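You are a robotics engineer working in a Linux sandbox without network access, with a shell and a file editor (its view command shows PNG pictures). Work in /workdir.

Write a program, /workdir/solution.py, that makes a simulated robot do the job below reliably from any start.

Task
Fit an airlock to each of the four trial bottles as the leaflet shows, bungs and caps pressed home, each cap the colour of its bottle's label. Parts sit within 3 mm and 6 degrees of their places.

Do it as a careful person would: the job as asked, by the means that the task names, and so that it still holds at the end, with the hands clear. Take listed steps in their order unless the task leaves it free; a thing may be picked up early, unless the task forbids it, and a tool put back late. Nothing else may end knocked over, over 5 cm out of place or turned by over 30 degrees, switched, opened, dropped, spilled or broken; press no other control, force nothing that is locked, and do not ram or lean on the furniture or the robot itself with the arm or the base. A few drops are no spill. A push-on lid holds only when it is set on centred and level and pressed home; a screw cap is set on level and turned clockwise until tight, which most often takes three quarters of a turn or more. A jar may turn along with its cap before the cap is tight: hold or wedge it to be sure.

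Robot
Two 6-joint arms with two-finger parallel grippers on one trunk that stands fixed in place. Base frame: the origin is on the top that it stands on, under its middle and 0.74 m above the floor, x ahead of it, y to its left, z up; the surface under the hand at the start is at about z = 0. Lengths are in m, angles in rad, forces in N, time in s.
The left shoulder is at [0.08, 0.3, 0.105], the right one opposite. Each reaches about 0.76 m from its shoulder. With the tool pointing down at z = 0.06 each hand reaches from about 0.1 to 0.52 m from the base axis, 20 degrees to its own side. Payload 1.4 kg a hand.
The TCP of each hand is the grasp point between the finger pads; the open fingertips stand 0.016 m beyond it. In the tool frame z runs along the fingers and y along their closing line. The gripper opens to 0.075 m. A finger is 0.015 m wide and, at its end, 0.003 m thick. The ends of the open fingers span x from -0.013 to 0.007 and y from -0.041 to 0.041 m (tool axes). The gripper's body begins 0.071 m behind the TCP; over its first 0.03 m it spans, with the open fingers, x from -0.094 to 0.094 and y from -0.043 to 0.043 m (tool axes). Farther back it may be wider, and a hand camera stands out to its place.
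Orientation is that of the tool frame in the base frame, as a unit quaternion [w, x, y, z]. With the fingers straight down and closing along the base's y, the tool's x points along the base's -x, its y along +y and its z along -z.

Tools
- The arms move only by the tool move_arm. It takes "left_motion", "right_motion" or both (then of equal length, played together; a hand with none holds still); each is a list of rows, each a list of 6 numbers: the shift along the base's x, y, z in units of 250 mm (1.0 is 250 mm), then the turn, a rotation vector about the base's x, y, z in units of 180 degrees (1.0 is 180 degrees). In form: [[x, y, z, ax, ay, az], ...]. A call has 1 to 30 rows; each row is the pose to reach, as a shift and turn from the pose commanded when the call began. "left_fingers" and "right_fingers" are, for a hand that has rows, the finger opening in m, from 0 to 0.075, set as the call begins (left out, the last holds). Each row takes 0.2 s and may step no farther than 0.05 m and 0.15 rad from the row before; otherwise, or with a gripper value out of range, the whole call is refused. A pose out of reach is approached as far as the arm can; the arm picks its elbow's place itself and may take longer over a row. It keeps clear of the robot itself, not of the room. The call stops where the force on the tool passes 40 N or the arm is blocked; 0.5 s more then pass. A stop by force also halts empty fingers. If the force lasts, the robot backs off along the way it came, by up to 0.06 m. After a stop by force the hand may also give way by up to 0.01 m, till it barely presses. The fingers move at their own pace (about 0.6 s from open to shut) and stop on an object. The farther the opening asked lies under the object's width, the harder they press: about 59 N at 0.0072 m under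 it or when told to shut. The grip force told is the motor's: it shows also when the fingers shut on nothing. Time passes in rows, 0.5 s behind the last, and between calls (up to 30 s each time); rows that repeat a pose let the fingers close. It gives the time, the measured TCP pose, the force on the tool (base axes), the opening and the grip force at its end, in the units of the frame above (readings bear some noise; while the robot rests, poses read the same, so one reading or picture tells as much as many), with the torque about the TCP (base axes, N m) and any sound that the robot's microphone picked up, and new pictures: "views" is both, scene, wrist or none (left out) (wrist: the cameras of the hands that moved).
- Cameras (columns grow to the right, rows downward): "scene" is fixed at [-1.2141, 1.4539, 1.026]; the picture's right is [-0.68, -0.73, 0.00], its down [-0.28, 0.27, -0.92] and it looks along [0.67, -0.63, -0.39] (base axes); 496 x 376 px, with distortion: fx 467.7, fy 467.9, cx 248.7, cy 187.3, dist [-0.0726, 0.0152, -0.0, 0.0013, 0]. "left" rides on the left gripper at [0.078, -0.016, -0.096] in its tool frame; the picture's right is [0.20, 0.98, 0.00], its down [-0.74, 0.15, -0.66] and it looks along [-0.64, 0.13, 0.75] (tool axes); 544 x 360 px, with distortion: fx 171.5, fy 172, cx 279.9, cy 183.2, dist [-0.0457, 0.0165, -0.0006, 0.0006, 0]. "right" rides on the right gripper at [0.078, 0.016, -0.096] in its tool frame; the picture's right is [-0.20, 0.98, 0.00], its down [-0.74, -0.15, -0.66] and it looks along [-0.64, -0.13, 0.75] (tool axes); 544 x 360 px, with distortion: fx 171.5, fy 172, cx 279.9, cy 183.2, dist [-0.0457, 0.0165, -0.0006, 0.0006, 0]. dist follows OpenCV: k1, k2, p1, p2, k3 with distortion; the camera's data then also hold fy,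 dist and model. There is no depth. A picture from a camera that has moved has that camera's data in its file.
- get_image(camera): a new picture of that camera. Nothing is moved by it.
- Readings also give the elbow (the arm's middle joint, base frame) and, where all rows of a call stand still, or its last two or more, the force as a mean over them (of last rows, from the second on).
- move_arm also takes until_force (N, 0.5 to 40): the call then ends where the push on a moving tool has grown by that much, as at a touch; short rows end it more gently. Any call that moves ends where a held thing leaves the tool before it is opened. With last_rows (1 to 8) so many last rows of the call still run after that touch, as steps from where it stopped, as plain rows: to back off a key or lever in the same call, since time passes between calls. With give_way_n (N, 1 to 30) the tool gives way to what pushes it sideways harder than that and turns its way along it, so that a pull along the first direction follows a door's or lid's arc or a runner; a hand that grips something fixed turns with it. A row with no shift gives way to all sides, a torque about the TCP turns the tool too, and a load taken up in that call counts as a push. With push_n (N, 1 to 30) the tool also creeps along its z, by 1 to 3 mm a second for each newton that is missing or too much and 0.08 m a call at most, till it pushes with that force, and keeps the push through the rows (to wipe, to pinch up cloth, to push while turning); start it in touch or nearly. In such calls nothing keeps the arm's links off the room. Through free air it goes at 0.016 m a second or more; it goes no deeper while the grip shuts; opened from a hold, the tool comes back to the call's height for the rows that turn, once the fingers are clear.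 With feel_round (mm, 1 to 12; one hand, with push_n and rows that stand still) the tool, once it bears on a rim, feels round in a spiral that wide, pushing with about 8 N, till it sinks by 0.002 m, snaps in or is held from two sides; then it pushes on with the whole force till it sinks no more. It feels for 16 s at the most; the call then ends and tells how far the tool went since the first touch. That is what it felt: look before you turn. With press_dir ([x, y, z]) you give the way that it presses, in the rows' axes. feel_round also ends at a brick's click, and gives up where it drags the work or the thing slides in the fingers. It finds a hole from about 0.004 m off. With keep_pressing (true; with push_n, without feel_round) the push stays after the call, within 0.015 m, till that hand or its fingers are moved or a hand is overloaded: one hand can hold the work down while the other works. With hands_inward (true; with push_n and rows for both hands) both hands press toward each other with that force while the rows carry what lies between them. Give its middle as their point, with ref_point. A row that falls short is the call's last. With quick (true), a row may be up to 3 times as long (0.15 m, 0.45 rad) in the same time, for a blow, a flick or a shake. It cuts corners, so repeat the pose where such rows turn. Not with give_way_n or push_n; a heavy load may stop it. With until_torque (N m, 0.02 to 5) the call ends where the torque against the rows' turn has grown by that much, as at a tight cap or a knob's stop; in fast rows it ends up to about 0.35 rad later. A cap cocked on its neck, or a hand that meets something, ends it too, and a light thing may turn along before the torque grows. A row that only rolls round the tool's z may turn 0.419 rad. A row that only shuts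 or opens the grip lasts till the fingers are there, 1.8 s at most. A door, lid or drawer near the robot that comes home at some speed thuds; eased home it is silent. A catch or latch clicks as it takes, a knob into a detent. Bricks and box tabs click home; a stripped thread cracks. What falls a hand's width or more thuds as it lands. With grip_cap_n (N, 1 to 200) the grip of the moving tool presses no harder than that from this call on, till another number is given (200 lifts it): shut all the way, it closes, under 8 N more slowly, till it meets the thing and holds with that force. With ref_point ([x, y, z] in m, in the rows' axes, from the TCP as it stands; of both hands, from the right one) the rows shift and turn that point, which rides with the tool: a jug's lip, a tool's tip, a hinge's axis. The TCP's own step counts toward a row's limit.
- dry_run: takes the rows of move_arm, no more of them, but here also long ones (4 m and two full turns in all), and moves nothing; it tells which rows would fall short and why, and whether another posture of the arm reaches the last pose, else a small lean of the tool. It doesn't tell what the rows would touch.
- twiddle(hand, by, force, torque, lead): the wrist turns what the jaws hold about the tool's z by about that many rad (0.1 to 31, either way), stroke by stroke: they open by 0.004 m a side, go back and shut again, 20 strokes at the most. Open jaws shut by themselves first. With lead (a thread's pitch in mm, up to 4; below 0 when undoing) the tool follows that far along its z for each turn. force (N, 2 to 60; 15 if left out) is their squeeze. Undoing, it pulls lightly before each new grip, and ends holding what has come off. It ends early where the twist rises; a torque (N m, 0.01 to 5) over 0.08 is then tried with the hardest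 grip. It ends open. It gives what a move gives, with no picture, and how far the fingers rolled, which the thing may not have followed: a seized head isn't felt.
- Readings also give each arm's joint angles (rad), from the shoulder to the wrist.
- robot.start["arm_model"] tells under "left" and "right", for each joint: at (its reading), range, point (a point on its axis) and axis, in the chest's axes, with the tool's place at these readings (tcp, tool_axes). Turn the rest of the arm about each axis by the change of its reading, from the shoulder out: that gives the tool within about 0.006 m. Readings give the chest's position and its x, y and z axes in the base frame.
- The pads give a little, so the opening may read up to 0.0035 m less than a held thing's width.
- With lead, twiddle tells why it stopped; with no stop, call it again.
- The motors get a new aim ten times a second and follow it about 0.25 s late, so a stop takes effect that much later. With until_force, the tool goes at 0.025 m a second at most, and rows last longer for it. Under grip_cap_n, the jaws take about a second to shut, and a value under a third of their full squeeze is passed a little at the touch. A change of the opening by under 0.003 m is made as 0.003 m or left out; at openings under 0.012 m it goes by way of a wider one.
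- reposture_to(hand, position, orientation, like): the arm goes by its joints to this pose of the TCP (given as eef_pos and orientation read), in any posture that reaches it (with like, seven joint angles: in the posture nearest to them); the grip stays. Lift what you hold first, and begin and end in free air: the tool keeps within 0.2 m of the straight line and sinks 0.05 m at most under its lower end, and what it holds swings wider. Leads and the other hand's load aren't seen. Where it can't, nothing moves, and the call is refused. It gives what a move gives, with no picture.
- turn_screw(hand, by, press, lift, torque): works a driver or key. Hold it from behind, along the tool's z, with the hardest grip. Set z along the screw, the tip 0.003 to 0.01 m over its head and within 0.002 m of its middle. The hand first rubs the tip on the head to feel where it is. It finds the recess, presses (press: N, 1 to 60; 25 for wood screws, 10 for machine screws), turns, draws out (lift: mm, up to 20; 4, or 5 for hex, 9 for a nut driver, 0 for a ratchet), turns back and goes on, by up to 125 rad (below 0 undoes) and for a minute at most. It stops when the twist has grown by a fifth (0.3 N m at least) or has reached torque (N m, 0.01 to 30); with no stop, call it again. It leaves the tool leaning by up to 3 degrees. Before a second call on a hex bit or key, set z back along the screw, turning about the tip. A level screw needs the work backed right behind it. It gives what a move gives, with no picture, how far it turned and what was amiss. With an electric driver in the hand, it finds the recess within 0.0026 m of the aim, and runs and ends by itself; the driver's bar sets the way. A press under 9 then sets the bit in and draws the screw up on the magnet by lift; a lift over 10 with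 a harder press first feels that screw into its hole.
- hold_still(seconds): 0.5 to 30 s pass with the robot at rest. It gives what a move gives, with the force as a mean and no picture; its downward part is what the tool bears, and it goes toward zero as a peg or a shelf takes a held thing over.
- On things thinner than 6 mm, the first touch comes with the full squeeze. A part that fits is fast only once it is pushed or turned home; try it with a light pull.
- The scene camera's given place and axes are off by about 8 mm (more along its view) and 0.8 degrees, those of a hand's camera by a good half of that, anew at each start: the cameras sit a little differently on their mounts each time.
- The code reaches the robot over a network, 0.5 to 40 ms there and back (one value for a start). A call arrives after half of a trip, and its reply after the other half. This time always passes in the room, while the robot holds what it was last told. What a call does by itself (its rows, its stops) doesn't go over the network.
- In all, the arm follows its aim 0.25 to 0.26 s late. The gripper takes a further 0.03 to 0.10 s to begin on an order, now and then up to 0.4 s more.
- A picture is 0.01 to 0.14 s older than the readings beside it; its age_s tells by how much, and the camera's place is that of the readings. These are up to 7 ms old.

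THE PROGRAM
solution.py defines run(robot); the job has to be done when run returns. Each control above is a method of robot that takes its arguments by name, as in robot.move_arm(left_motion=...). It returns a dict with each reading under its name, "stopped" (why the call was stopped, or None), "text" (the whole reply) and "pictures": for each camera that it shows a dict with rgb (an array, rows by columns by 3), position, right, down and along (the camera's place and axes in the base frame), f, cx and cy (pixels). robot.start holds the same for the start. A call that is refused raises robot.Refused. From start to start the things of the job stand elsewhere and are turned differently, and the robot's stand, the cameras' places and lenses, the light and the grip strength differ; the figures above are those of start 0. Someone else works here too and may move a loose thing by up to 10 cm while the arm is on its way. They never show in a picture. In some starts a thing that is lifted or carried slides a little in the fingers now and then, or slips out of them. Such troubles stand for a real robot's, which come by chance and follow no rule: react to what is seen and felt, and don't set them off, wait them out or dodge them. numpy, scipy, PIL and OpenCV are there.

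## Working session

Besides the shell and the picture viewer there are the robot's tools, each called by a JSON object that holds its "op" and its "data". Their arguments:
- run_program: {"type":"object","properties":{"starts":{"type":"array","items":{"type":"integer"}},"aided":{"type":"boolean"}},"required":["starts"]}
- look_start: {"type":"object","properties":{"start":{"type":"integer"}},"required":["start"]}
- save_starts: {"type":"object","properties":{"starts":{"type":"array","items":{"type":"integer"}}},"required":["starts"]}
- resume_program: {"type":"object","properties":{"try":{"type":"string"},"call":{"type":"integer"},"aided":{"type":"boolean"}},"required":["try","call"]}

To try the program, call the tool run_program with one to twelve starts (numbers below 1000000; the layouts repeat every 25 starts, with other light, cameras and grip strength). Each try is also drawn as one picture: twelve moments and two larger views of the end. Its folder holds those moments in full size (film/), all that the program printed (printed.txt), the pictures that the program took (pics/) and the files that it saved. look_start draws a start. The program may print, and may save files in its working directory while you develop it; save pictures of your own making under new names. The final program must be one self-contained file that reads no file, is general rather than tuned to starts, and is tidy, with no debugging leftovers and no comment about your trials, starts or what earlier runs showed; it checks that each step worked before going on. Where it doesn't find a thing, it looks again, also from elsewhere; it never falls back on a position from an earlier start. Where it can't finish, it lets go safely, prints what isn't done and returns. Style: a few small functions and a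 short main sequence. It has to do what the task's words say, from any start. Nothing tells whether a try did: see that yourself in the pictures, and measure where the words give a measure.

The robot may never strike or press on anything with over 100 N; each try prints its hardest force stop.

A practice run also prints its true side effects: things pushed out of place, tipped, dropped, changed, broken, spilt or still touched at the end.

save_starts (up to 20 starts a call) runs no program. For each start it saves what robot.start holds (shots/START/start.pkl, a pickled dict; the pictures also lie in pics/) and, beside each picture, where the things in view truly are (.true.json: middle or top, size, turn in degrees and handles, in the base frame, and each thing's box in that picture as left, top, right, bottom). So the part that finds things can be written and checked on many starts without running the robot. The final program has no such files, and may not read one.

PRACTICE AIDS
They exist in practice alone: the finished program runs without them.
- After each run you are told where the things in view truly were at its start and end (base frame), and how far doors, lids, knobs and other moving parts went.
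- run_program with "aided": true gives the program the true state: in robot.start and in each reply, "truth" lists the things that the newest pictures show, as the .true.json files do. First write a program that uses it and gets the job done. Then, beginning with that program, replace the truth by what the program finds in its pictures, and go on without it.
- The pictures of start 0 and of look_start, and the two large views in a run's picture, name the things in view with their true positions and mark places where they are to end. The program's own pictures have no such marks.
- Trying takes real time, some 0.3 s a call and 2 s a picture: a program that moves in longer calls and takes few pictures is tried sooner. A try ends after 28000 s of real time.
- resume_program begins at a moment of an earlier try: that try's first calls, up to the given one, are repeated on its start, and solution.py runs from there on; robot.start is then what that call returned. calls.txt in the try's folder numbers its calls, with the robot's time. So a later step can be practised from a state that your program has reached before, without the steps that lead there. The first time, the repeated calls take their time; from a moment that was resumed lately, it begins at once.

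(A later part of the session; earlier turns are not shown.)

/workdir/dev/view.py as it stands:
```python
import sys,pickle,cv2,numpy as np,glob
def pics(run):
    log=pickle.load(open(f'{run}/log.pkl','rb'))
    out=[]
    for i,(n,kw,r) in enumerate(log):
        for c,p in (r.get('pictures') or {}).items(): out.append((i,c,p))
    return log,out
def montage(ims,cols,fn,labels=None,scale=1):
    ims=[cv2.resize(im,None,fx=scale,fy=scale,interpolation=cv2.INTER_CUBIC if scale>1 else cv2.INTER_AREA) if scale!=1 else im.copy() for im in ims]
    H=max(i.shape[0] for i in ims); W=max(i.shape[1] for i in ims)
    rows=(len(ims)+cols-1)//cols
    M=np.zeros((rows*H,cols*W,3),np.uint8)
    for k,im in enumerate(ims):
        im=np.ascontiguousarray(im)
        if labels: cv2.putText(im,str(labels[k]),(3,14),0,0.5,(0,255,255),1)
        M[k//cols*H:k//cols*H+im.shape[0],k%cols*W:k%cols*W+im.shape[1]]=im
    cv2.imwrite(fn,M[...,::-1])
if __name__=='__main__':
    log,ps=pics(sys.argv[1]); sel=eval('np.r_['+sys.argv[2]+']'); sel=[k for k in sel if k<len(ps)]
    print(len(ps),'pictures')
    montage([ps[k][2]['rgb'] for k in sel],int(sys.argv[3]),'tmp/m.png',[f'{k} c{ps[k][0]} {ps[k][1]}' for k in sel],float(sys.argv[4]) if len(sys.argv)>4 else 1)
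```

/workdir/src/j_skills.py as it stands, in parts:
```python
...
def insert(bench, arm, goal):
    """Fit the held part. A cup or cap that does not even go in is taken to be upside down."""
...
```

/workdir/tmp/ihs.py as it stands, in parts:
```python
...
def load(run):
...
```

```bash
cd /workdir && cat dev/trace.py && cat dev/build.sh && cat tmp/cups.py && ls runs/028* | head -30
```

```text
# ---- dev tracing (not part of the final program)
import traceback
def wrap(name,after=None,before=None,owner=None):
    f=getattr(owner,name) if owner else globals()[name]
    def g(*a,**k):
        if before: before(*a,**k)
        r=f(*a,**k)
        if after: after(r,*a,**k)
        return r
    setattr(owner,name,g) if owner else globals().__setitem__(name,g)
LOG=[]; G={}
def note(*a):
    r=G['robot']; LOG.append(f"c{r.n} t{r.last['time']:.0f} "+' '.join(map(str,a)))
def tn(part): return true_near(G['bench'],part) or ''
wrap('__init__',lambda r,b,robot:G.update(bench=b),owner=Bench)
wrap('__init__',lambda r,t,what,*a:note('TROUBLE',what),owner=Trouble)
wrap('plan',lambda m,b,parts,goal:note('plan',m.arm.side,m.part.colour,m.part.place*1000,f'tilt {np.degrees(np.arccos(m.part.axis[2].clip(-1,1))):.0f} pitch {np.degrees(np.arctan2(-m.grasp[2,0],-m.grasp[2,2])):.0f} merit {m.merit:.2f}','goal' if m.goal is goal else f'DETOUR {m.goal[:3,3]*1000}'))
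wrap('refine',lambda r,*a,**k:G.update(score=r))
wrap('look_closely',lambda r,b,p,v:note('  close',r,f"{G['score']:.2f}",tn(p)),lambda b,p,v:G.update(old=p.pose))
wrap('turn_closed_end_up',lambda r,p,*a:note('  end',f'{r:.2f}',p.place*1000,p.axis))
wrap('grab',lambda r,a,*_:note('  grab',f'w {a.opening*1000:.1f} g {gripf(a):.0f}'),owner=Arm)
wrap('viewpoint',lambda r,b,a,place,axis,d,sj:note('  view',a.side,f'{r[0]:.2f}',(a.model.camera(r[1])[:3,3]-place)*1000,f'dq {length(r[1]-a.joints):.1f}') if not a.load else 0,owner=Bench)
def _fih(r,b,a,v):
    note('  hand',len(v),(step_between(G['grip'],a.grip)*SC)[[0,1,2,4]],tn(a.load))
    G.setdefault('hands',[]).append(dict(n=G['robot'].n,kind=a.load.kind.name,colour=a.load.colour,tool=a.tool,old=G['grip'],new=a.grip,side=a.side,opening=a.opening,mount=a.model.mount,fitted=[(p.kind.name,p.pose) for p in b.fitted],cams=[a.side,a.other.side,a.other.side],views=[(x.pose,x.joints,x.table_colour) for x in v],truth=G['robot'].truth,origin=board_origin(b)))
wrap('find_in_hand',_fih,lambda b,a,v:G.update(grip=a.grip))
wrap('glide',lambda r,a,*_,**k:G.setdefault('gl',[]).append(a.load and (a.held()[0].place,force(a)[2])),owner=Arm)
wrap('slide_in',lambda r,a,goal:note('  slide',r,*[f'{(p-goal[:3,3])*1000}/{f:.0f}' for p,f in G['gl'][:None if r else -1]]),lambda *a:G.update(gl=[]))
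wrap('bring_home',lambda r,a,g:a.load.kind is CUP and note('  home',(a.held()[0].place-g[:3,3])*1000,g[:3,3]*1000,tn(a.load)))
wrap('grip_anew',lambda r,*a:note('  REGRIP'))
wrap('press',lambda r,a,j,p,f:G.setdefault('pr',[]).append(f"{f:.0f}:{a.held()[0].place[2]*1000:.0f}/{force(a)[2]:.0f}"),owner=Arm)
wrap('press_home',lambda r,a:note('  press',r,a.heard,*G.pop('pr',[])))
wrap('find_missing',lambda r,b,v:note('  missing',len(v),[c for k,c in b.missing()]),owner=Bench)
def _fit(r,b,kind,colour,neck):
    note('FIT',colour,r)
    if CHECKPOINTS: checkpoint(b,G['labels'])
wrap('fit',_fit)
def _sv(r,b):
    G['labels']=r; note('labels',r)
    if CHECKPOINTS: checkpoint(b,r)
wrap('survey',_sv,owner=Bench)
CHECKPOINTS=True; RESUME=None; _print=print; print=lambda *a:0
_run=run
def run(robot):
    G['robot']=robot=Logged(robot); t0=time.process_time()
    try:
        if RESUME:
            bench,labels=restore(robot,*RESUME); G.update(bench=bench,labels=labels); _fit0=fit; done=[len(bench.fitted)]
            def fit1(*a):
                done[0]-=1; return done[0]>=0 or _fit0(*a)
            bench.survey=lambda:labels
            globals().update(Bench=lambda r:bench,fit=fit1)
        _run(robot)
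    except Exception: note(traceback.format_exc()[-900:]); _print(LOG[-1][-300:])
    finally:
        open('trace.txt','w').write('\n'.join(LOG)); pickle.dump(G.get('hands'),open('hands.pkl','wb')); robot.save()
        _print(f"calls {robot.n} time {robot.last['time']:.0f} cpu {time.process_time()-t0:.0f} fitted {len(G['bench'].fitted)}")
#!/bin/bash
# usage: build.sh [dev tail files]
cd /workdir; python3 - "$@" <<'P'
import glob,sys
s='\n\n'.join(open(f).read() for f in sorted(glob.glob('src/*_*.py')))
for f in sys.argv[1:]: s+=open(f).read()
open('solution.py','w').write(s); compile(s,'solution.py','exec')
P
import sys; sys.path.insert(0,'dev')
from lib import *
exec(open('dev/tail_log.py').read())
import re
for run in sorted(glob.glob('runs/'+sys.argv[1]+'_*')):
    run=run[5:]; log=pickle.load(open(f'runs/{run}/log.pkl','rb')); cp=min(int(f.split('cp')[-1][:-4]) for f in glob.glob(f'runs/{run}/cp*')); B,_=restore(None,run,cp); o=board_origin(B); last={}; H={}
    tr=open(f'runs/{run}/trace.txt').read(); fits=[(int(a),b) for a,b in re.findall(r'c(\d+) t\d+ FIT (\w+)',tr)]; slides=[int(a) for a in re.findall(r'c(\d+) t\d+   slide True',tr)]
    for i,(n,kw,r) in enumerate(log):
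        for t in r.get('truth',[]):
            p=np.array(t['centre'])-o
            if t['name'].endswith('cup') and p[2]>.19 and p[2]<.236:
                k=np.argmin(length(NECKS[:,:2]-p[:2])); v=tuple(((p-NECKS[k]*[1,1,0])*1000).round().astype(int).tolist())
                if length(p[:2]-NECKS[k,:2])<.01 and last.get(k)!=v:
                    last[k]=v; ph=next((f'{b[:3]}{i-a}' for a,b in fits if a>=i),'end')
                    H.setdefault(k,[]).append(f"{ph}:{v[0]},{v[1]}"+('' if v[2]==197 else f'^{v[2]}'))
    print(run[-3:]); 
    for k in H: print('   ',k,' '.join(H[k][-7:]))
runs/028_start101:
calls.txt
cp104.pkl
cp132.pkl
cp155.pkl
cp178.pkl
cp204.pkl
cp233.pkl
cp286.pkl
cp315.pkl
cp349.pkl
cp386.pkl
cp556.pkl
cp56.pkl
cp594.pkl
cp618.pkl
cp665.pkl
cp79.pkl
cp815.pkl
film
film.png
hands.pkl
log.pkl
pics
printed.txt
solution.py
trace.txt

runs/028_start102:
calls.txt
```

```bash
cd /workdir && grep -v "view \|grab\|press" runs/028_start101/trace.txt | cut -c1-190 | awk '{ if ($0 ~ /^c?4[0-9][0-9]|^c?5[0-6][0-9]/) print }' | head -90; head -5 runs/028_start101/trace.txt
```

```text
c402 t780 plan right cup [  20. -345.   20.] tilt 90 pitch 55 merit 0.76 goal
c406 t790   close True 0.81 err [ 0.1 -1.2  0.7] tilt 90.9/89 true [  20. -346.   19.]
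c416 t816   hand 2 [-0.3  0.1  0.7  1.5] err [-0.4  0.4  1.8] tilt 2.0/178 true [-60. 120. 266.]
c423 t829   slide False [ 0.5  0.4 17.6]/2 [0.2 1.6 9.7]/-0
c426 t830   hand 2 [ 0.  -0.1 -1.8  0.3] err [0.3 0.3 1.3] tilt 0.2/179 true [-60. 120. 268.]
c433 t843   slide False [-0.1  1.1 15.8]/2 [1.2 2.3 8.6]/2
c442 t859   slide False [ 1.   0.1 17.9]/1 [0.7 2.  8.6]/2
c449 t872   slide False [-0.  -0.2 16.5]/2 [1.2 3.1 8.5]/2
c456 t884   slide False [-0.5 -0.2 16.8]/0 [1.1 1.4 8.2]/-0
c465 t900   slide False [ 0.2  1.  16.2]/0 [0.9 1.6 8.1]/1
c472 t912   slide False [-0.3 -0.5 17.9]/1 [0.7 2.2 8.1]/1
c480 t926   slide False [ 1.1  0.4 15.7]/-0 [0.5 2.  7.8]/3
c483 t927   hand 2 [  1.4  -0.   -0.7 -16.5] err [-1.2 -1.8  1.4] tilt 16.2/179 true [-60. 121. 269.]
c483 t927 TROUBLE the cup lies badly in the fingers
c490 t943 plan left cup [65. 15. 28.] tilt 0 pitch 45 merit 0.90 goal
c498 t962   close False 0.37 err [ 0.7 -3.3 -0. ] tilt 0.0/180 true [63. 11. 28.]
c498 t962 plan left cup [63.7  7.7 28. ] tilt 0 pitch 45 merit 0.90 goal
c501 t967   close True 0.49 err [ 0.9 -0.3 -0. ] tilt 0.1/180 true [63. 11. 28.]
c510 t986   hand 2 [-0.3  0.  -2.7 -0.1] err [-0.8  0.6  1.6] tilt 0.9/179 true [-56. 120. 274.]
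c517 t999   slide False [ 0.2 -0.1 17.5]/1 [ 2.  -1.4  6.2]/2
c521 t1002   hand 2 [ 0.6  0.1 -0.7  2.4] err [-0.2  0.   1.7] tilt 2.9/174 true [-62. 122. 266.]
c530 t1019   slide False [-0.1  0.6 17. ]/1 [ 1.7 -1.   5.7]/2
c536 t1030   slide False [ 0.9 -0.9 17.8]/2 [ 0.5 -0.6  5.5]/2
c542 t1041   slide False [ 1.5 -1.6 17.6]/1 [ 2.8 -1.5  5.6]/3
c548 t1052   slide True [ 0.2 -0.3 17.8]/0 [ 0.9 -0.4  4.5]/2
c553 t1059   home [ 2.6 -1.7  2.9] [-60.1 120.1 221.5] err [ 2.5 -1.6 -2.6] tilt 0.9/166 true [-60. 120. 227.]
c556 t1063 FIT cup True
c556 t1063 plan right blue [  35.9 -236.8   16.5] tilt 0 pitch 35 merit 0.95 goal
c560 t1073   close True 0.82 err [ 1.1 -0.2 -0.5] tilt 0.0/0 true [  36. -238.   17.]
c569 t1089   hand 2 [-0.6  0.2 -0.6  0.6] err [-0.2 -0.3 -0. ] tilt 0.9/1 true [ -60. -122.  256.]
c56 t92   end 0.09 [ -50.5 -395.2   11.1] [ 0.  1. -0.]
c56 t92   end 2.83 [ 111.1 -350.    28. ] [-0. -0.  1.]
c56 t92   end 1.50 [ 187.2 -284.2   10.6] [ 1.  -0.1  0. ]
c56 t92   end 1.58 [ 159.2 -364.1   28. ] [0. 0. 1.]
c56 t92   missing 22 []
```

```bash
cd /workdir && grep -n "end \|cup\|close" runs/028_start101/trace.txt | cut -c1-170 | sed -n 1,60p | grep -v "^.*plan.*body\|bung" | head -60
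```

```text
1:c56 t92   end 0.09 [ -50.5 -395.2   11.1] [ 0.  1. -0.]
2:c56 t92   end 2.83 [ 111.1 -350.    28. ] [-0. -0.  1.]
3:c56 t92   end 1.50 [ 187.2 -284.2   10.6] [ 1.  -0.1  0. ]
4:c56 t92   end 1.58 [ 159.2 -364.1   28. ] [0. 0. 1.]
9:c59 t110   close True 0.73 err [-1.9  1.7 -0.5] tilt 0.0/0 true [-136.  358.   25.]
17:c83 t156   close True 0.79 err [-0.3  0.9 -0.5] tilt 0.1/0 true [ 66. 359.  25.]
25:c108 t204   close True 0.78 err [ 0.3  0.5 -0.5] tilt 0.1/0 true [139. 330.  25.]
33:c136 t256   close True 0.79 err [ 0.5  0.5 -0.5] tilt 0.0/0 true [-57. 306.  25.]
41:c159 t296   close True 0.53 err [1.  1.4 0. ] tilt 0.2/0 true [143. 390.  46.]
49:c182 t342   close True 0.62 err [ 1.6  0.3 -0.9] tilt 0.2/0 true [ 40. 225.  56.]
58:c211 t390   close True 0.38 err [-0.7  1.5 -0.2] tilt 89.9/90 true [-27. 357.  26.]
66:c237 t448   close True 0.68 err [ 0.8  1.2 -0.1] tilt 89.7/90 true [ -7. 278.  26.]
69:c251 t483   close False 0.58 err [-1.   2.6 -0.1] tilt 89.9/90 true [-16. 443.  17.]
71:c254 t486   close True 0.67 err [-0.8  2.6  0. ] tilt 89.8/90 true [-16. 443.  17.]
81:c286 t542 plan right cup [ 111.1 -350.    28. ] tilt 0 pitch 45 merit 0.90 goal
82:c290 t552   close True 0.72 err [ 1.4  0.  -0. ] tilt 0.1/0 true [ 111. -351.   28.]
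88:c315 t595 FIT cup True
89:c315 t595 plan right cup [ 159.2 -364.1   28. ] tilt 1 pitch 45 merit 0.89 goal
90:c319 t602   close True 0.59 err [ 3.2  0.1 -0.3] tilt 10.5/0 true [ 159. -365.   28.]
98:c349 t654 FIT cup True
99:c349 t654 plan right cup [ 187.2 -284.2   10.6] tilt 89 pitch 110 merit 0.33 DETOUR [ 125. -420.   11.]
100:c353 t671   close True 0.80 err [2.8 0.2 0.7] tilt 90.9/89 true [ 186. -285.   10.]
102:c362 t689 plan right cup [ 125. -420.   11.] tilt 90 pitch 70 merit 0.70 goal
103:c366 t694   close True 0.73 err [-0.8 -0.2  0.7] tilt 90.8/89 true [ 126. -415.   10.]
109:c386 t734 FIT cup True
110:c386 t734 plan right cup [ -50.5 -395.2   11.1] tilt 92 pitch -70 merit 0.31 DETOUR [  20. -345.   20.]
112:c389 t747   close True 0.63 err [-0.4  0.8  1.3] tilt 92.8/89 true [ -49. -399.   10.]
113:c389 t747   end 0.98 [ -49.4 -398.2   11.3] [ 0.  1. -0.]
114:c389 t747 plan right cup [ -49.4 -398.2   11.3] tilt 93 pitch -70 merit 0.35 DETOUR [  20. -345.   20.]
115:c392 t758   close True 0.79 err [-0.4 -0.3  0.7] tilt 90.9/89 true [ -49. -399.   10.]
117:c402 t780 plan right cup [  20. -345.   20.] tilt 90 pitch 55 merit 0.76 goal
118:c406 t790   close True 0.81 err [ 0.1 -1.2  0.7] tilt 90.9/89 true [  20. -346.   19.]
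134:c483 t927 TROUBLE the cup lies badly in the fingers
135:c490 t943 plan left cup [65. 15. 28.] tilt 0 pitch 45 merit 0.90 goal
137:c498 t962   close False 0.37 err [ 0.7 -3.3 -0. ] tilt 0.0/180 true [63. 11. 28.]
138:c498 t962 plan left cup [63.7  7.7 28. ] tilt 0 pitch 45 merit 0.90 goal
139:c501 t967   close True 0.49 err [ 0.9 -0.3 -0. ] tilt 0.1/180 true [63. 11. 28.]
151:c556 t1063 FIT cup True
153:c560 t1073   close True 0.82 err [ 1.1 -0.2 -0.5] tilt 0.0/0 true [  36. -238.   17.]
166:c598 t1132   close True 0.83 err [-0.2  0.6 -0.5] tilt 0.1/0 true [-108. -292.   17.]
174:c624 t1184   close False 0.55 err [-3.7 -2.5 -1.3] tilt 26.1/0 true [-158. -136.   17.]
176:c631 t1206   close False 0.71 err [-0.2  1.6 -0.7] tilt 14.6/0 true [-158. -136.   17.]
178:c637 t1224   close True 0.68 err [-1.7 -1.  -1.6] tilt 15.7/0 true [-158. -136.   17.]
188:c672 t1285   close True 0.80 err [-1.2 -1.  -0.4] tilt 0.2/0 true [ -39. -281.   17.]
```

```bash
cd /workdir && for s in 102 121; do echo == $s; grep -v "view \|grab\|press" runs/028_start$s/trace.txt | grep "end \|cup\|/17[0-9] \|/180 \|slide False" | cut -c1-170 | head -40; done
```

```text
== 102
c56 t91   end 2.75 [  78.9 -358.9   28. ] [-0. -0.  1.]
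c56 t91   end 3.06 [   2.7 -372.6   28. ] [-0. -0.  1.]
c56 t91   end 0.00 [ 152.7 -399.6   10.7] [-0.  1. -0.]
c56 t91   end 3.38 [-127.7 -354.    28. ] [-0. -0.  1.]
c290 t571 plan right cup [  78.9 -358.9   28. ] tilt 0 pitch 45 merit 0.90 goal
c316 t618 FIT cup True
c316 t618 plan right cup [   2.7 -372.6   28. ] tilt 0 pitch 45 merit 0.90 goal
c345 t674 FIT cup True
c345 t674 plan right cup [-127.7 -354.    28. ] tilt 0 pitch 45 merit 0.90 goal
c371 t723 FIT cup True
c371 t723 plan right cup [ 152.7 -399.6   10.7] tilt 91 pitch -70 merit 0.33 DETOUR [  20. -420.   11.]
c374 t734   end 1.00 [ 152.5 -401.3   10.7] [ 0.  1. -0.]
c374 t734 plan right cup [ 152.5 -401.3   10.7] tilt 91 pitch -70 merit 0.31 DETOUR [ 125. -420.   11.]
c386 t762 plan right cup [ 125. -420.   11.] tilt 90 pitch 60 merit 0.71 goal
c401 t801   hand 2 [ 1.1  0.2 -0.8  0. ] err [-0.3  0.3  0.9] tilt 0.1/178 true [-61. 120. 264.]
c406 t811   slide False [ 0.9 -0.5 16.3]/0 [0.6 1.1 9.6]/3
c410 t813   hand 2 [-0.6  0.1 -0.2  0.1] err [0.1 0.4 1.8] tilt 0.3/178 true [-58. 121. 267.]
c419 t830   slide False [ 0.6  0.9 17.3]/1 [ 1.1 -0.4  9.1]/-2
c428 t845   slide False [ 0.2 -0.6 18.4]/1 [2.4 1.6 9.4]/2
c436 t859   slide False [ 0.1  0.1 16.8]/1 [2.1 1.2 9.6]/2
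c442 t870   slide False [-0.   0.6 15.1]/1 [0.3 0.7 9.3]/2
c451 t886   slide False [ 1.5  0.6 17.5]/1 [ 0.6 -0.4  9.3]/2
c460 t902   slide False [ 1.8 -0.6 15.4]/1 [ 0.3 -0.1  9.4]/5
c469 t917   slide False [ 0.4  0.1 16.8]/-1 [1.8 0.5 8.9]/-1
c472 t918   hand 2 [ 0.  -0.  -0.8  1.2] err [-0.5 -0.1  1.6] tilt 1.4/178 true [-59. 121. 266.]
c479 t931   slide False [-0.3 -0.9 14.4]/1 [0.9 1.2 9.3]/4
c487 t945   slide False [ 0.1 -0.1 16.5]/1 [0.7 0.9 9. ]/2
c494 t958   slide False [-0.  -0.1 22.7]/2 [2.5 0.4 8.9]/4
c503 t974   slide False [ 0.2  0.6 16.7]/0 [0.2 0.2 8.5]/2
c512 t989   slide False [ 0.8 -1.  18.3]/1 [ 1.5 -0.2  8.7]/3
c518 t1000   slide False [-0.7 -0.8 20.9]/2 [1.6 1.4 8.6]/4
c525 t1013   slide False [ 1.1 -1.1 16.8]/1 [2.1 0.1 8.5]/0
c525 t1013 TROUBLE the cup does not go home
c533 t1029 plan left cup [-55. 270.  28.] tilt 180 pitch 140 merit 0.08 DETOUR [-55. 270.  20.]
c539 t1054   close True 0.81 err [ 0.1 -0.1  0. ] tilt 180.0/180 true [-53. 269.  28.]
c549 t1074 plan left cup [-55. 270.  20.] tilt 90 pitch 80 merit 0.64 goal
c592 t1157 FIT cup True
c639 t1238   slide False [ 0.9  0.3 11.6]/3
c717 t1362   slide False [ 1.2  2.1 12.9]/2
== 121
c56 t92   end 0.10 [  46.7 -406.5   10.7] [-0.  1.  0.]
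c56 t92   end 0.62 [ 191.7 -385.3   10.6] [ 1.  -0.2  0. ]
c56 t92   end 2.61 [  90.4 -219.2   28. ] [-0. -0.  1.]
c56 t92   end 1.36 [-139.1 -199.7   28. ] [-0. -0.  1.]
c283 t570 plan right cup [  90.4 -219.2   28. ] tilt 0 pitch 45 merit 0.90 goal
c308 t618 FIT cup True
c308 t618 plan left cup [-139.1 -199.7   28. ] tilt 0 pitch 55 merit 0.88 goal
c332 t664 FIT cup True
c332 t664 plan right cup [  46.7 -406.5   10.7] tilt 89 pitch 80 merit 0.37 goal
c334 t669   end 0.09 [  48.9 -406.9   10.7] [ 0.  1. -0.]
c334 t669 plan right cup [  48.9 -406.9   10.7] tilt 91 pitch 90 merit 0.44 goal
c353 t714   hand 2 [4.5 0.1 0.2 1.3] err [-0.   0.9  0.4] tilt 1.1/179 true [-59.  37. 265.]
c361 t729   slide False [ 0.2 -0.4 18. ]/0 [ 1.2  1.8 10.9]/3
c364 t730   hand 2 [-0.2 -0.2 -1.1  3.4] err [ 0.4 -0.2  0. ] tilt 3.4/177 true [-60.  38. 262.]
c371 t744   slide False [-1.1 -0.4 17.3]/1 [ 0.2  1.6 11. ]/3
c378 t756   slide False [-0.6 -0.8 17.4]/1 [ 0.2  1.2 10.6]/2
c386 t772   slide False [-0.2  0.5 29.8]/3 [ 0.9 -0.5 10.5]/0
c395 t787   slide False [-0.2 -1.1 17.9]/2 [0.1 0.2 9.7]/2
c401 t798   slide False [-0.9 -0.4 17.6]/0 [0.8 0.9 9.7]/3
c408 t811   slide False [-0.9  0.4 17.1]/1 [0.4 0.9 9.6]/2
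c415 t824   slide False [ 0.2 -1.4 16.1]/1 [1.2 1.1 9. ]/2
c418 t825   hand 2 [-1.4  0.1 -1.5  2.5] err [-0.1  0.2 -0.1] tilt 3.1/177 true [-60.  38. 261.]
c425 t838   slide False [-0.9  0.3 17.5]/-0 [-0.2  0.8  9.1]/2
c434 t854   slide False [-0.5 -0.2 16.9]/1 [1.  1.  8.9]/2
c441 t866   slide False [-0.5  1.1 29. ]/3
c449 t881   slide False [ 0.5  0.7 28.2]/3 [-0.1  0.3  8.4]/2
c456 t893   slide False [-0.4 -0.1 15.7]/1 [-0.6  0.7  8.3]/3
c466 t911   slide False [-0.3 -0.3 28.2]/3 [-0.6  0.2  7.8]/2
c471 t920   slide False [-0.1  0.3 26.4]/2
c471 t920 TROUBLE the cup does not go home
c479 t941 plan right cup [ 65. -60.  20.] tilt 90 pitch 90 merit 0.56 goal
c503 t988 FIT cup True
c503 t988 plan right cup [ 191.7 -385.3   10.6] tilt 89 pitch 110 merit 0.34 DETOUR [  50. -255.   20.]
c506 t1003   end 1.90 [ 195.3 -386.6   10.7] [ 1.  -0.2 -0. ]
c506 t1003 plan right cup [ 195.3 -386.6   10.7] tilt 91 pitch 110 merit 0.31 DETOUR [  50. -255.   20.]
c518 t1030 plan right cup [  50. -255.   20.] tilt 90 pitch 60 merit 0.75 goal
c547 t1084 FIT cup True
c565 t1121   slide False [ 2.5  1.5 12.8]/5
```

```bash
cd /workdir && cat tmp/ends.py; cat tmp/bore.py | head -40; cat tmp/show.py; cat dev/lib.py; cat dev/tail_log.py
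```

```text
import sys; sys.path.insert(0,'dev')
from lib import *
import re
ims=[];lab=[]
for run in sorted(glob.glob('runs/02[02]_*')):
    tr=open(run+'/trace.txt').read().split('\n'); log=None
    for l in tr:
        m=re.match(r'c(\d+) t\d+\s+end ([\d.]+) \[(.*?)\] \[(.*?)\]',l)
        if m and int(m[1])>70:
            log=log or pickle.load(open(run+'/log.pkl','rb')); n=int(m[1])
            name,kw,r=log[n]
            if name!='get_image': print('?',run,l); continue
            p=r['pictures'][kw['camera']]; print(run,l)
            T=[t for t in r.get('truth',[]) if t['name'].endswith('cup')]
            ims.append(p['rgb'][60:200,200:360]); lab.append(run[-3:]+' '+m[2])
            print('   ',[(t['centre'],t['tilt'],t['yaw']) for t in T if t['tilt']>30])
montage(ims,3,'tmp/m.png',lab,3)
import sys; sys.path.insert(0,'dev')
from lib import *
SP=turn(np.arange(16)[:,None]*np.pi/8*UP)[:,0]
def ratio(view,part,end):
    pts=carry(part.pose,SP[:,None]*np.arange(0,.0125,.001)[:,None]+end*part.kind.half_length*UP)
    b=pick_pixels(view.image,view.project(pts))[...,2]+10
    return np.log(np.percentile(b[:,6:].max(1),25)/np.percentile(b[:,:5],30))
rows=[]
for run in surveys():
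    views,P,M,start=cached(run); S=Scene(FURNITURE)
    for k,c,p in pickle.load(open('cache/det'+run[-3:]+'.pkl','rb')):
        if k!='cup': continue
        part=Part(CUP,p,'cup'); t=min([t for t in P if t[0]=='cup'],key=lambda t:length(t[2]-part.place)); s=''
        for end in (1,-1):
            s+=' |'
            for v in views:
                face=part.place+end*.02*part.axis; cs=end*unit(v.eye-face)@part.axis; d=length(v.eye-face)
                if cs>.45 and d<.33 and v.sees(face[None],S)[0]:
                    r=ratio(v,part,end); s+=f' {d*100:.0f}/{cs*10:.0f}:{r*100:.0f}'
                    if abs(part.axis[2])>.7: rows.append((d,cs,r))
        if abs(part.axis[2])<.7 or t[3]>20: print(run[-3:],(part.place*1000).round(),t[3],s)
R=np.array(rows); print(len(R),np.percentile(R[:,2],[5,50,95,99,100]))
import sys; sys.path.insert(0,'dev')
from view import *
ims=[];lab=[]
for a in sys.argv[3:]:
    run,ns=a.split(':'); log=pickle.load(open(glob.glob('runs/'+run.replace('_','_start'))[0]+'/log.pkl','rb'))
    for n in map(int,ns.split(',')):
        while log[n][0]!='get_image': n-=1
        ims.append(log[n][2]['pictures'][log[n][1]['camera']]['rgb']); lab.append(f'{run} c{n} {log[n][1]["camera"]}')
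montage(ims,int(sys.argv[1]),'tmp/m.png',lab,float(sys.argv[2]))
import sys,pickle,glob,time,os
sys.path.insert(0,'/workdir/dev')
from view import pics,montage
for _f in sorted(glob.glob('/workdir/src/[a-y]_*.py')): exec(compile(open(_f).read(),_f,'exec'))
np.set_printoptions(precision=2,suppress=True,linewidth=190)
SC=np.r_[[1000]*3,[57.3]*3]
def read_pose(r,h): return frame(np.array(r[h+'_eef_pos'])-[.06,.3 if h=='left' else -.3,0],Rotation.from_quat(np.roll(r[h+'_orientation'],-1)).as_matrix())
def cam_of(p,h): return frame(p['position']-[.06,.3 if h=='left' else -.3,0],Rotation.from_matrix(np.array([p['right'],p['down'],p['along']]).T).as_matrix())
def draw(view,things,scene,sc=2,col=(0,255,0)):
    im=cv2.resize(view.image.clip(0,255).astype(np.uint8),None,fx=sc,fy=sc,interpolation=cv2.INTER_CUBIC)
    for t in things:
        for u in outline(view,t,scene)[1]:
            x,y=((u+.5)*sc-.5).round().astype(int); im[y,x]=col
            im[y:y+1+(sc>2),x:x+2]=col
    return im
class Replay:
    "Arms and calibrated survey views from a logged run"
    def __init__(s,run,n=11):
        s.name=run; s.log=pickle.load(open(run+'/log.pkl','rb')); s.start=s.log[0][2]; s.Refused=KeyError
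        s.arms={h:Arm(s,h) for h in('left','right')}; s.views={h:[] for h in s.arms}; s.truth={}
        for i,(name,kw,r) in enumerate(s.log):
            if 'time' in r and 'left_eef_pos' in r:
                for a in s.arms.values(): a.take(r)
            if all(len(v)>=n for v in s.views.values()): break
            for t in r.get('truth',[]): s.truth[tuple(t['centre'])]=t
            if name=='get_image' and kw['camera']!='scene':
                s.r=r; s.views[kw['camera']].append(s.arms[kw['camera']].look())
        s.at=i
    def get_image(s,camera): return s.r
    def calibrate(s):
        for h,a in s.arms.items():
            a.model.find_board(s.views[h]); a.model.fit(s.views[h],LANDMARKS[:3],Scene(FURNITURE),[28,22,16,12],False); a.model.fit(s.views[h],LANDMARKS,Scene(FURNITURE),[9,6,4,3,2,2])
        return s
def true_parts(R):
    "truth in the board frame: kind, colour, centre, tilt, yaw"
    lay=int(R.name.split('start')[-1])%25; T=dict(R.truth)
    for f in glob.glob(f'/workdir/shots/{lay}/pics/*.true.json'):
        import json; j=json.load(open(f)); j=j if isinstance(j,list) else j.get('things',j)
        for t in j: T.setdefault(tuple(t['centre']),t)
    a=R.arms['left']; m=a.foot-a.model.foot[:3,3]; mat=np.array([min((.305,.355),key=lambda x:abs(x-m[0])),min((-.1,-.05,0,.05,.1),key=lambda y:abs(y-m[1])),0])
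    for t in T.values():
        if t['name']=='black work board': mat=np.array([*t['centre'][:2],0])
    out=[]
    for t in T.values():
        k=t['name'].split()[-1]; c=np.array(t['centre'])-mat
        if k in('bung','body','cup','cap') and not any(o[0]==k and length(o[2]-c)<.005 for o in out): out.append((k,t['name'].split()[0] if k=='cap' else k,c,t['tilt'],t['yaw']))
    return out
def prepared(run):
    R=Replay(run).calibrate(); S=Scene(FURNITURE)
    for h in R.views:
        c=table_colour(R.views[h],S)
        for v in R.views[h]: v.table_colour=c
    R.all=R.views['left']+R.views['right']; return R
def jacobian(q):
    T=tool_at(q); return np.array([step_between(T,tool_at(q+1e-5*e))/1e-5 for e in np.eye(6)]).T
def chain(*parts):
    out=[]
    for run,n in parts:
        log=pickle.load(open(f'runs/{run}/log.pkl','rb')); out+=log[(1 if out else 0):(n+1 if n else None)]
    return out
def cached(run):
    "views (calibrated), truth list, models of a survey run"
    fn='cache/'+os.path.basename(run)+'.pkl'
    if not os.path.exists(fn):
        R=prepared(run); V=[{**v.__dict__,'image':v.image.astype(np.float16),'maps':{}} for v in R.all]
        pickle.dump((V,true_parts(R),{h:a.model.__dict__ for h,a in R.arms.items()},{k:R.start[k] for k in R.start if k!='truth'}),open(fn,'wb'))
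    V,P,M,start=pickle.load(open(fn,'rb')); views=[]
    for d in V: v=View.__new__(View); v.__dict__=d; v.image=v.image.astype(np.float32); views.append(v)
    return views,P,M,start
def surveys(pat='*'):
    return sorted(r for p in pat.split(',') for r in glob.glob('runs/00[78]_start'+p)+glob.glob('surveys/*_start'+p))
def offline_bench(run):
    "a Bench with a survey's calibration and detected parts, arms at REST"
    views,P,M,start=cached(run)
    class R: pass
    R.start=start; b=Bench(R)
    for a in b.arms:
        a.model.__dict__=M[a.side]; a.joints=posture(a,REST); foot=a.model.foot[:3,3]*[1,1,0]
        b.fixtures+=[Thing(cone(0,.15,.055)+box(.045,.105,0,.025),frame(foot)),Thing(cone(0,.9,.04),frame(foot-a.foot))]
    b.fixtures.append(find_leaflet(views,Scene(FURNITURE))); b.views=views
    for k,c,p in pickle.load(open('cache/det'+run[-3:]+'.pkl','rb')):
        if k in('cup','cap') and p[2,2]<-.5: p=frame_along(p[:3,3],-p[:3,2])
        b.loose.append(Part(globals()[k.upper()],p,c))
    return b
KINDS={'bung':BUNG,'body':BODY,'cup':CUP,'cap':CAP}
def hand_cases(run):
    "in-hand looks of a traced run: dict with views (watcher first), true centre/tilt/yaw"
    log=pickle.load(open(f'{run}/log.pkl','rb')); H=pickle.load(open(f'{run}/hands.pkl','rb')); base=int(os.environ.get('BASE',0))
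    for h in H:
        ims=[(i,kw['camera'],r) for i,(n,kw,r) in enumerate(log[:h['n']-base+1]) if n=='get_image'][-len(h['views']):]; V=[]
        if 'cams' in h: ims=ims[-1:]+ims[:-1]
        for (i,cam,r),(pose,joints,tc) in zip(ims,h['views']):
            v=View(r['pictures'][cam],joints,pose); v.table_colour=tc; v.cam=cam; v.rgb=r['pictures'][cam]['rgb']; V.append(v)
        h['views']=V; p=(h['tool']@h['new'])[:3,3]; T=[t for t in h['truth'] if t['name'].endswith(h['kind'])]
        h['true']=min(T,key=lambda t:length(np.array(t['centre'])-h['origin']-p)) if T else None
    return H
def crop_at(view,things,place,half=70,sc=3,raw=False):
    im=draw(view,[] if raw else things,Scene(things),sc); x,y=(view.project(place[None])[0]*sc).astype(int); im=np.pad(im,[(600,600),(600,600),(0,0)]); x=np.clip(x,0,544*sc); y=np.clip(y,0,360*sc)
    return im[y+600-half*sc:y+600+half*sc,x+600-half*sc:x+600+half*sc]


import pickle, time, os, glob
np.set_printoptions(precision=1,suppress=True,linewidth=190)
SC=np.r_[[1000]*3,[57.3]*3]
LIMIT=1100
class Logged:
    def __init__(s,robot):
        s.robot=robot; s.start=robot.start; s.Refused=robot.Refused; s.log=[('start',{},robot.start)]; s.last=robot.start; s.truth=robot.start.get('truth',[]); s.base=0
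    def __getattr__(s,name):
        def call(**kw):
            if s.n>LIMIT: raise RuntimeError('call limit')
            r=getattr(s.robot,name)(**kw); s.log.append((name,kw,r))
            if 'time' in r: s.last=r
            if r.get('truth'): s.truth=r['truth']
            return r
        return call
    @property
    def n(s): return s.base+len(s.log)-1
    def save(s): pickle.dump(s.log,open('log.pkl','wb'))
class _P(pickle.Pickler):
    def persistent_id(s,o):
        if isinstance(o,Logged): return 'robot'
        if isinstance(o,type) and globals().get(o.__name__) is o: return o.__name__
        if isinstance(o,Kind): return o.name.upper()
        if isinstance(o,Thing):
            for k in ('MAT','TABLE','BLOCK','RACK'):
                if o is globals()[k]: return k
        if isinstance(o,np.ndarray) and o.dtype==np.float32 and o.shape==(360,544): return 'map'
def checkpoint(bench,extra=None):
    robot=bench.arms[0].robot; state={k:v for k,v in bench.__dict__.items() if k!='survey'}
    _P(open(f'cp{robot.n}.pkl','wb')).dump((state,extra))
def restore(robot,run,n):
    class U(pickle.Unpickler):
        def persistent_load(s,k): return robot if k=='robot' else None if k=='map' else globals()[k]
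    state,extra=U(open(f'/workdir/runs/{run}/cp{n}.pkl','rb')).load(); bench=Bench.__new__(Bench); bench.__dict__=state
    if robot is not None: robot.base=n
    for a,o in zip(bench.arms,bench.arms[::-1]): a.other=o; a.__dict__.setdefault('shunned',[np.full(6,9.)])
    return bench,extra
def board_origin(bench):
    a=bench.arms[0]; m=a.foot-a.model.foot[:3,3]
    return np.array([min((.305,.355),key=lambda x:abs(x-m[0])),min((-.1,-.05,0,.05,.1),key=lambda y:abs(y-m[1])),0])
def true_near(bench,part):
    "error (mm) of the part's place against the newest truth, true tilt, own tilt"
    T=[t for t in bench.arms[0].robot.truth if t['name'].endswith(part.kind.name)]
    if not T: return None
    o=board_origin(bench); t=min(T,key=lambda t:length(np.array(t['centre'])-o-part.place))
    return f"err {(part.place+o-t['centre'])*1000} tilt {np.degrees(np.arccos(part.axis[2].clip(-1,1))):.1f}/{t['tilt']} true {(np.array(t['centre'])-o)*1000}"
def force(arm): r=arm.robot.last; return np.array(r[arm.side+'_wrist_force'])
def gripf(arm): return arm.robot.last[arm.side+'_gripper_force']
```

```bash
cd /workdir && grep -A3 -B3 "end 0.98" runs/028_start101/trace.txt | cut -c1-170; grep -A1 -B3 "end 1.00" runs/028_start102/trace.txt | cut -c1-170;  grep -A1 -B3 "c334.*end" runs/028_start121/trace.txt | cut -c1-170; ls runs/028_start101/pics | sed -n 60,70p
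```

```text
c386 t734 plan right cup [ -50.5 -395.2   11.1] tilt 92 pitch -70 merit 0.31 DETOUR [  20. -345.   20.]
c386 t734   view right 0.88 [-10.1 133.2  96.9] dq 1.4
c389 t747   close True 0.63 err [-0.4  0.8  1.3] tilt 92.8/89 true [ -49. -399.   10.]
c389 t747   end 0.98 [ -49.4 -398.2   11.3] [ 0.  1. -0.]
c389 t747 plan right cup [ -49.4 -398.2   11.3] tilt 93 pitch -70 merit 0.35 DETOUR [  20. -345.   20.]
c392 t758   close True 0.79 err [-0.4 -0.3  0.7] tilt 90.9/89 true [ -49. -399.   10.]
c395 t764   grab w 19.8 g 12
c371 t723 plan right cup [ 152.7 -399.6   10.7] tilt 91 pitch -70 merit 0.33 DETOUR [  20. -420.   11.]
c371 t723   view right 0.66 [-47.9 122.2  79.7] dq 1.3
c374 t734   close True 0.61 err [ 1.5 -2.3  0.7] tilt 90.9/89 true [ 151. -399.   10.]
c374 t734   end 1.00 [ 152.5 -401.3   10.7] [ 0.  1. -0.]
c374 t734 plan right cup [ 152.5 -401.3   10.7] tilt 91 pitch -70 merit 0.31 DETOUR [ 125. -420.   11.]
c332 t664 plan right cup [  46.7 -406.5   10.7] tilt 89 pitch 80 merit 0.37 goal
c332 t664   view right 0.62 [-38.2 115.7 102.5] dq 1.8
c334 t669   close True 0.80 err [ 1.9 -1.9  0.7] tilt 90.9/89 true [  47. -405.   10.]
c334 t669   end 0.09 [  48.9 -406.9   10.7] [ 0.  1. -0.]
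c334 t669 plan right cup [  48.9 -406.9   10.7] tilt 91 pitch 90 merit 0.44 goal
114_right.png
115_left.json
115_left.png
132_left.json
132_left.png
144_right.json
144_right.png
145_left.json
145_left.png
164_left.json
164_left.png
```

```bash
cd /workdir && cat > tmp/e1.py <<'E'
import sys; sys.path.insert(0,'dev')
from lib import *
ims=[];lab=[]
for run,n in (('028_start101',389),('028_start101',392),('028_start102',374),('028_start121',334),('028_start121',506),('028_start101',406)):
    log=pickle.load(open(f'runs/{run}/log.pkl','rb')); name,kw,r=log[n]; p=r['pictures'][kw['camera']]
    ims.append(p['rgb'][50:190,200:360]); lab.append(f'{run[-3:]} {n}')
montage(ims,3,'tmp/m.png',lab,3)
E
python3 tmp/e1.py
```

```text
(no output)
```

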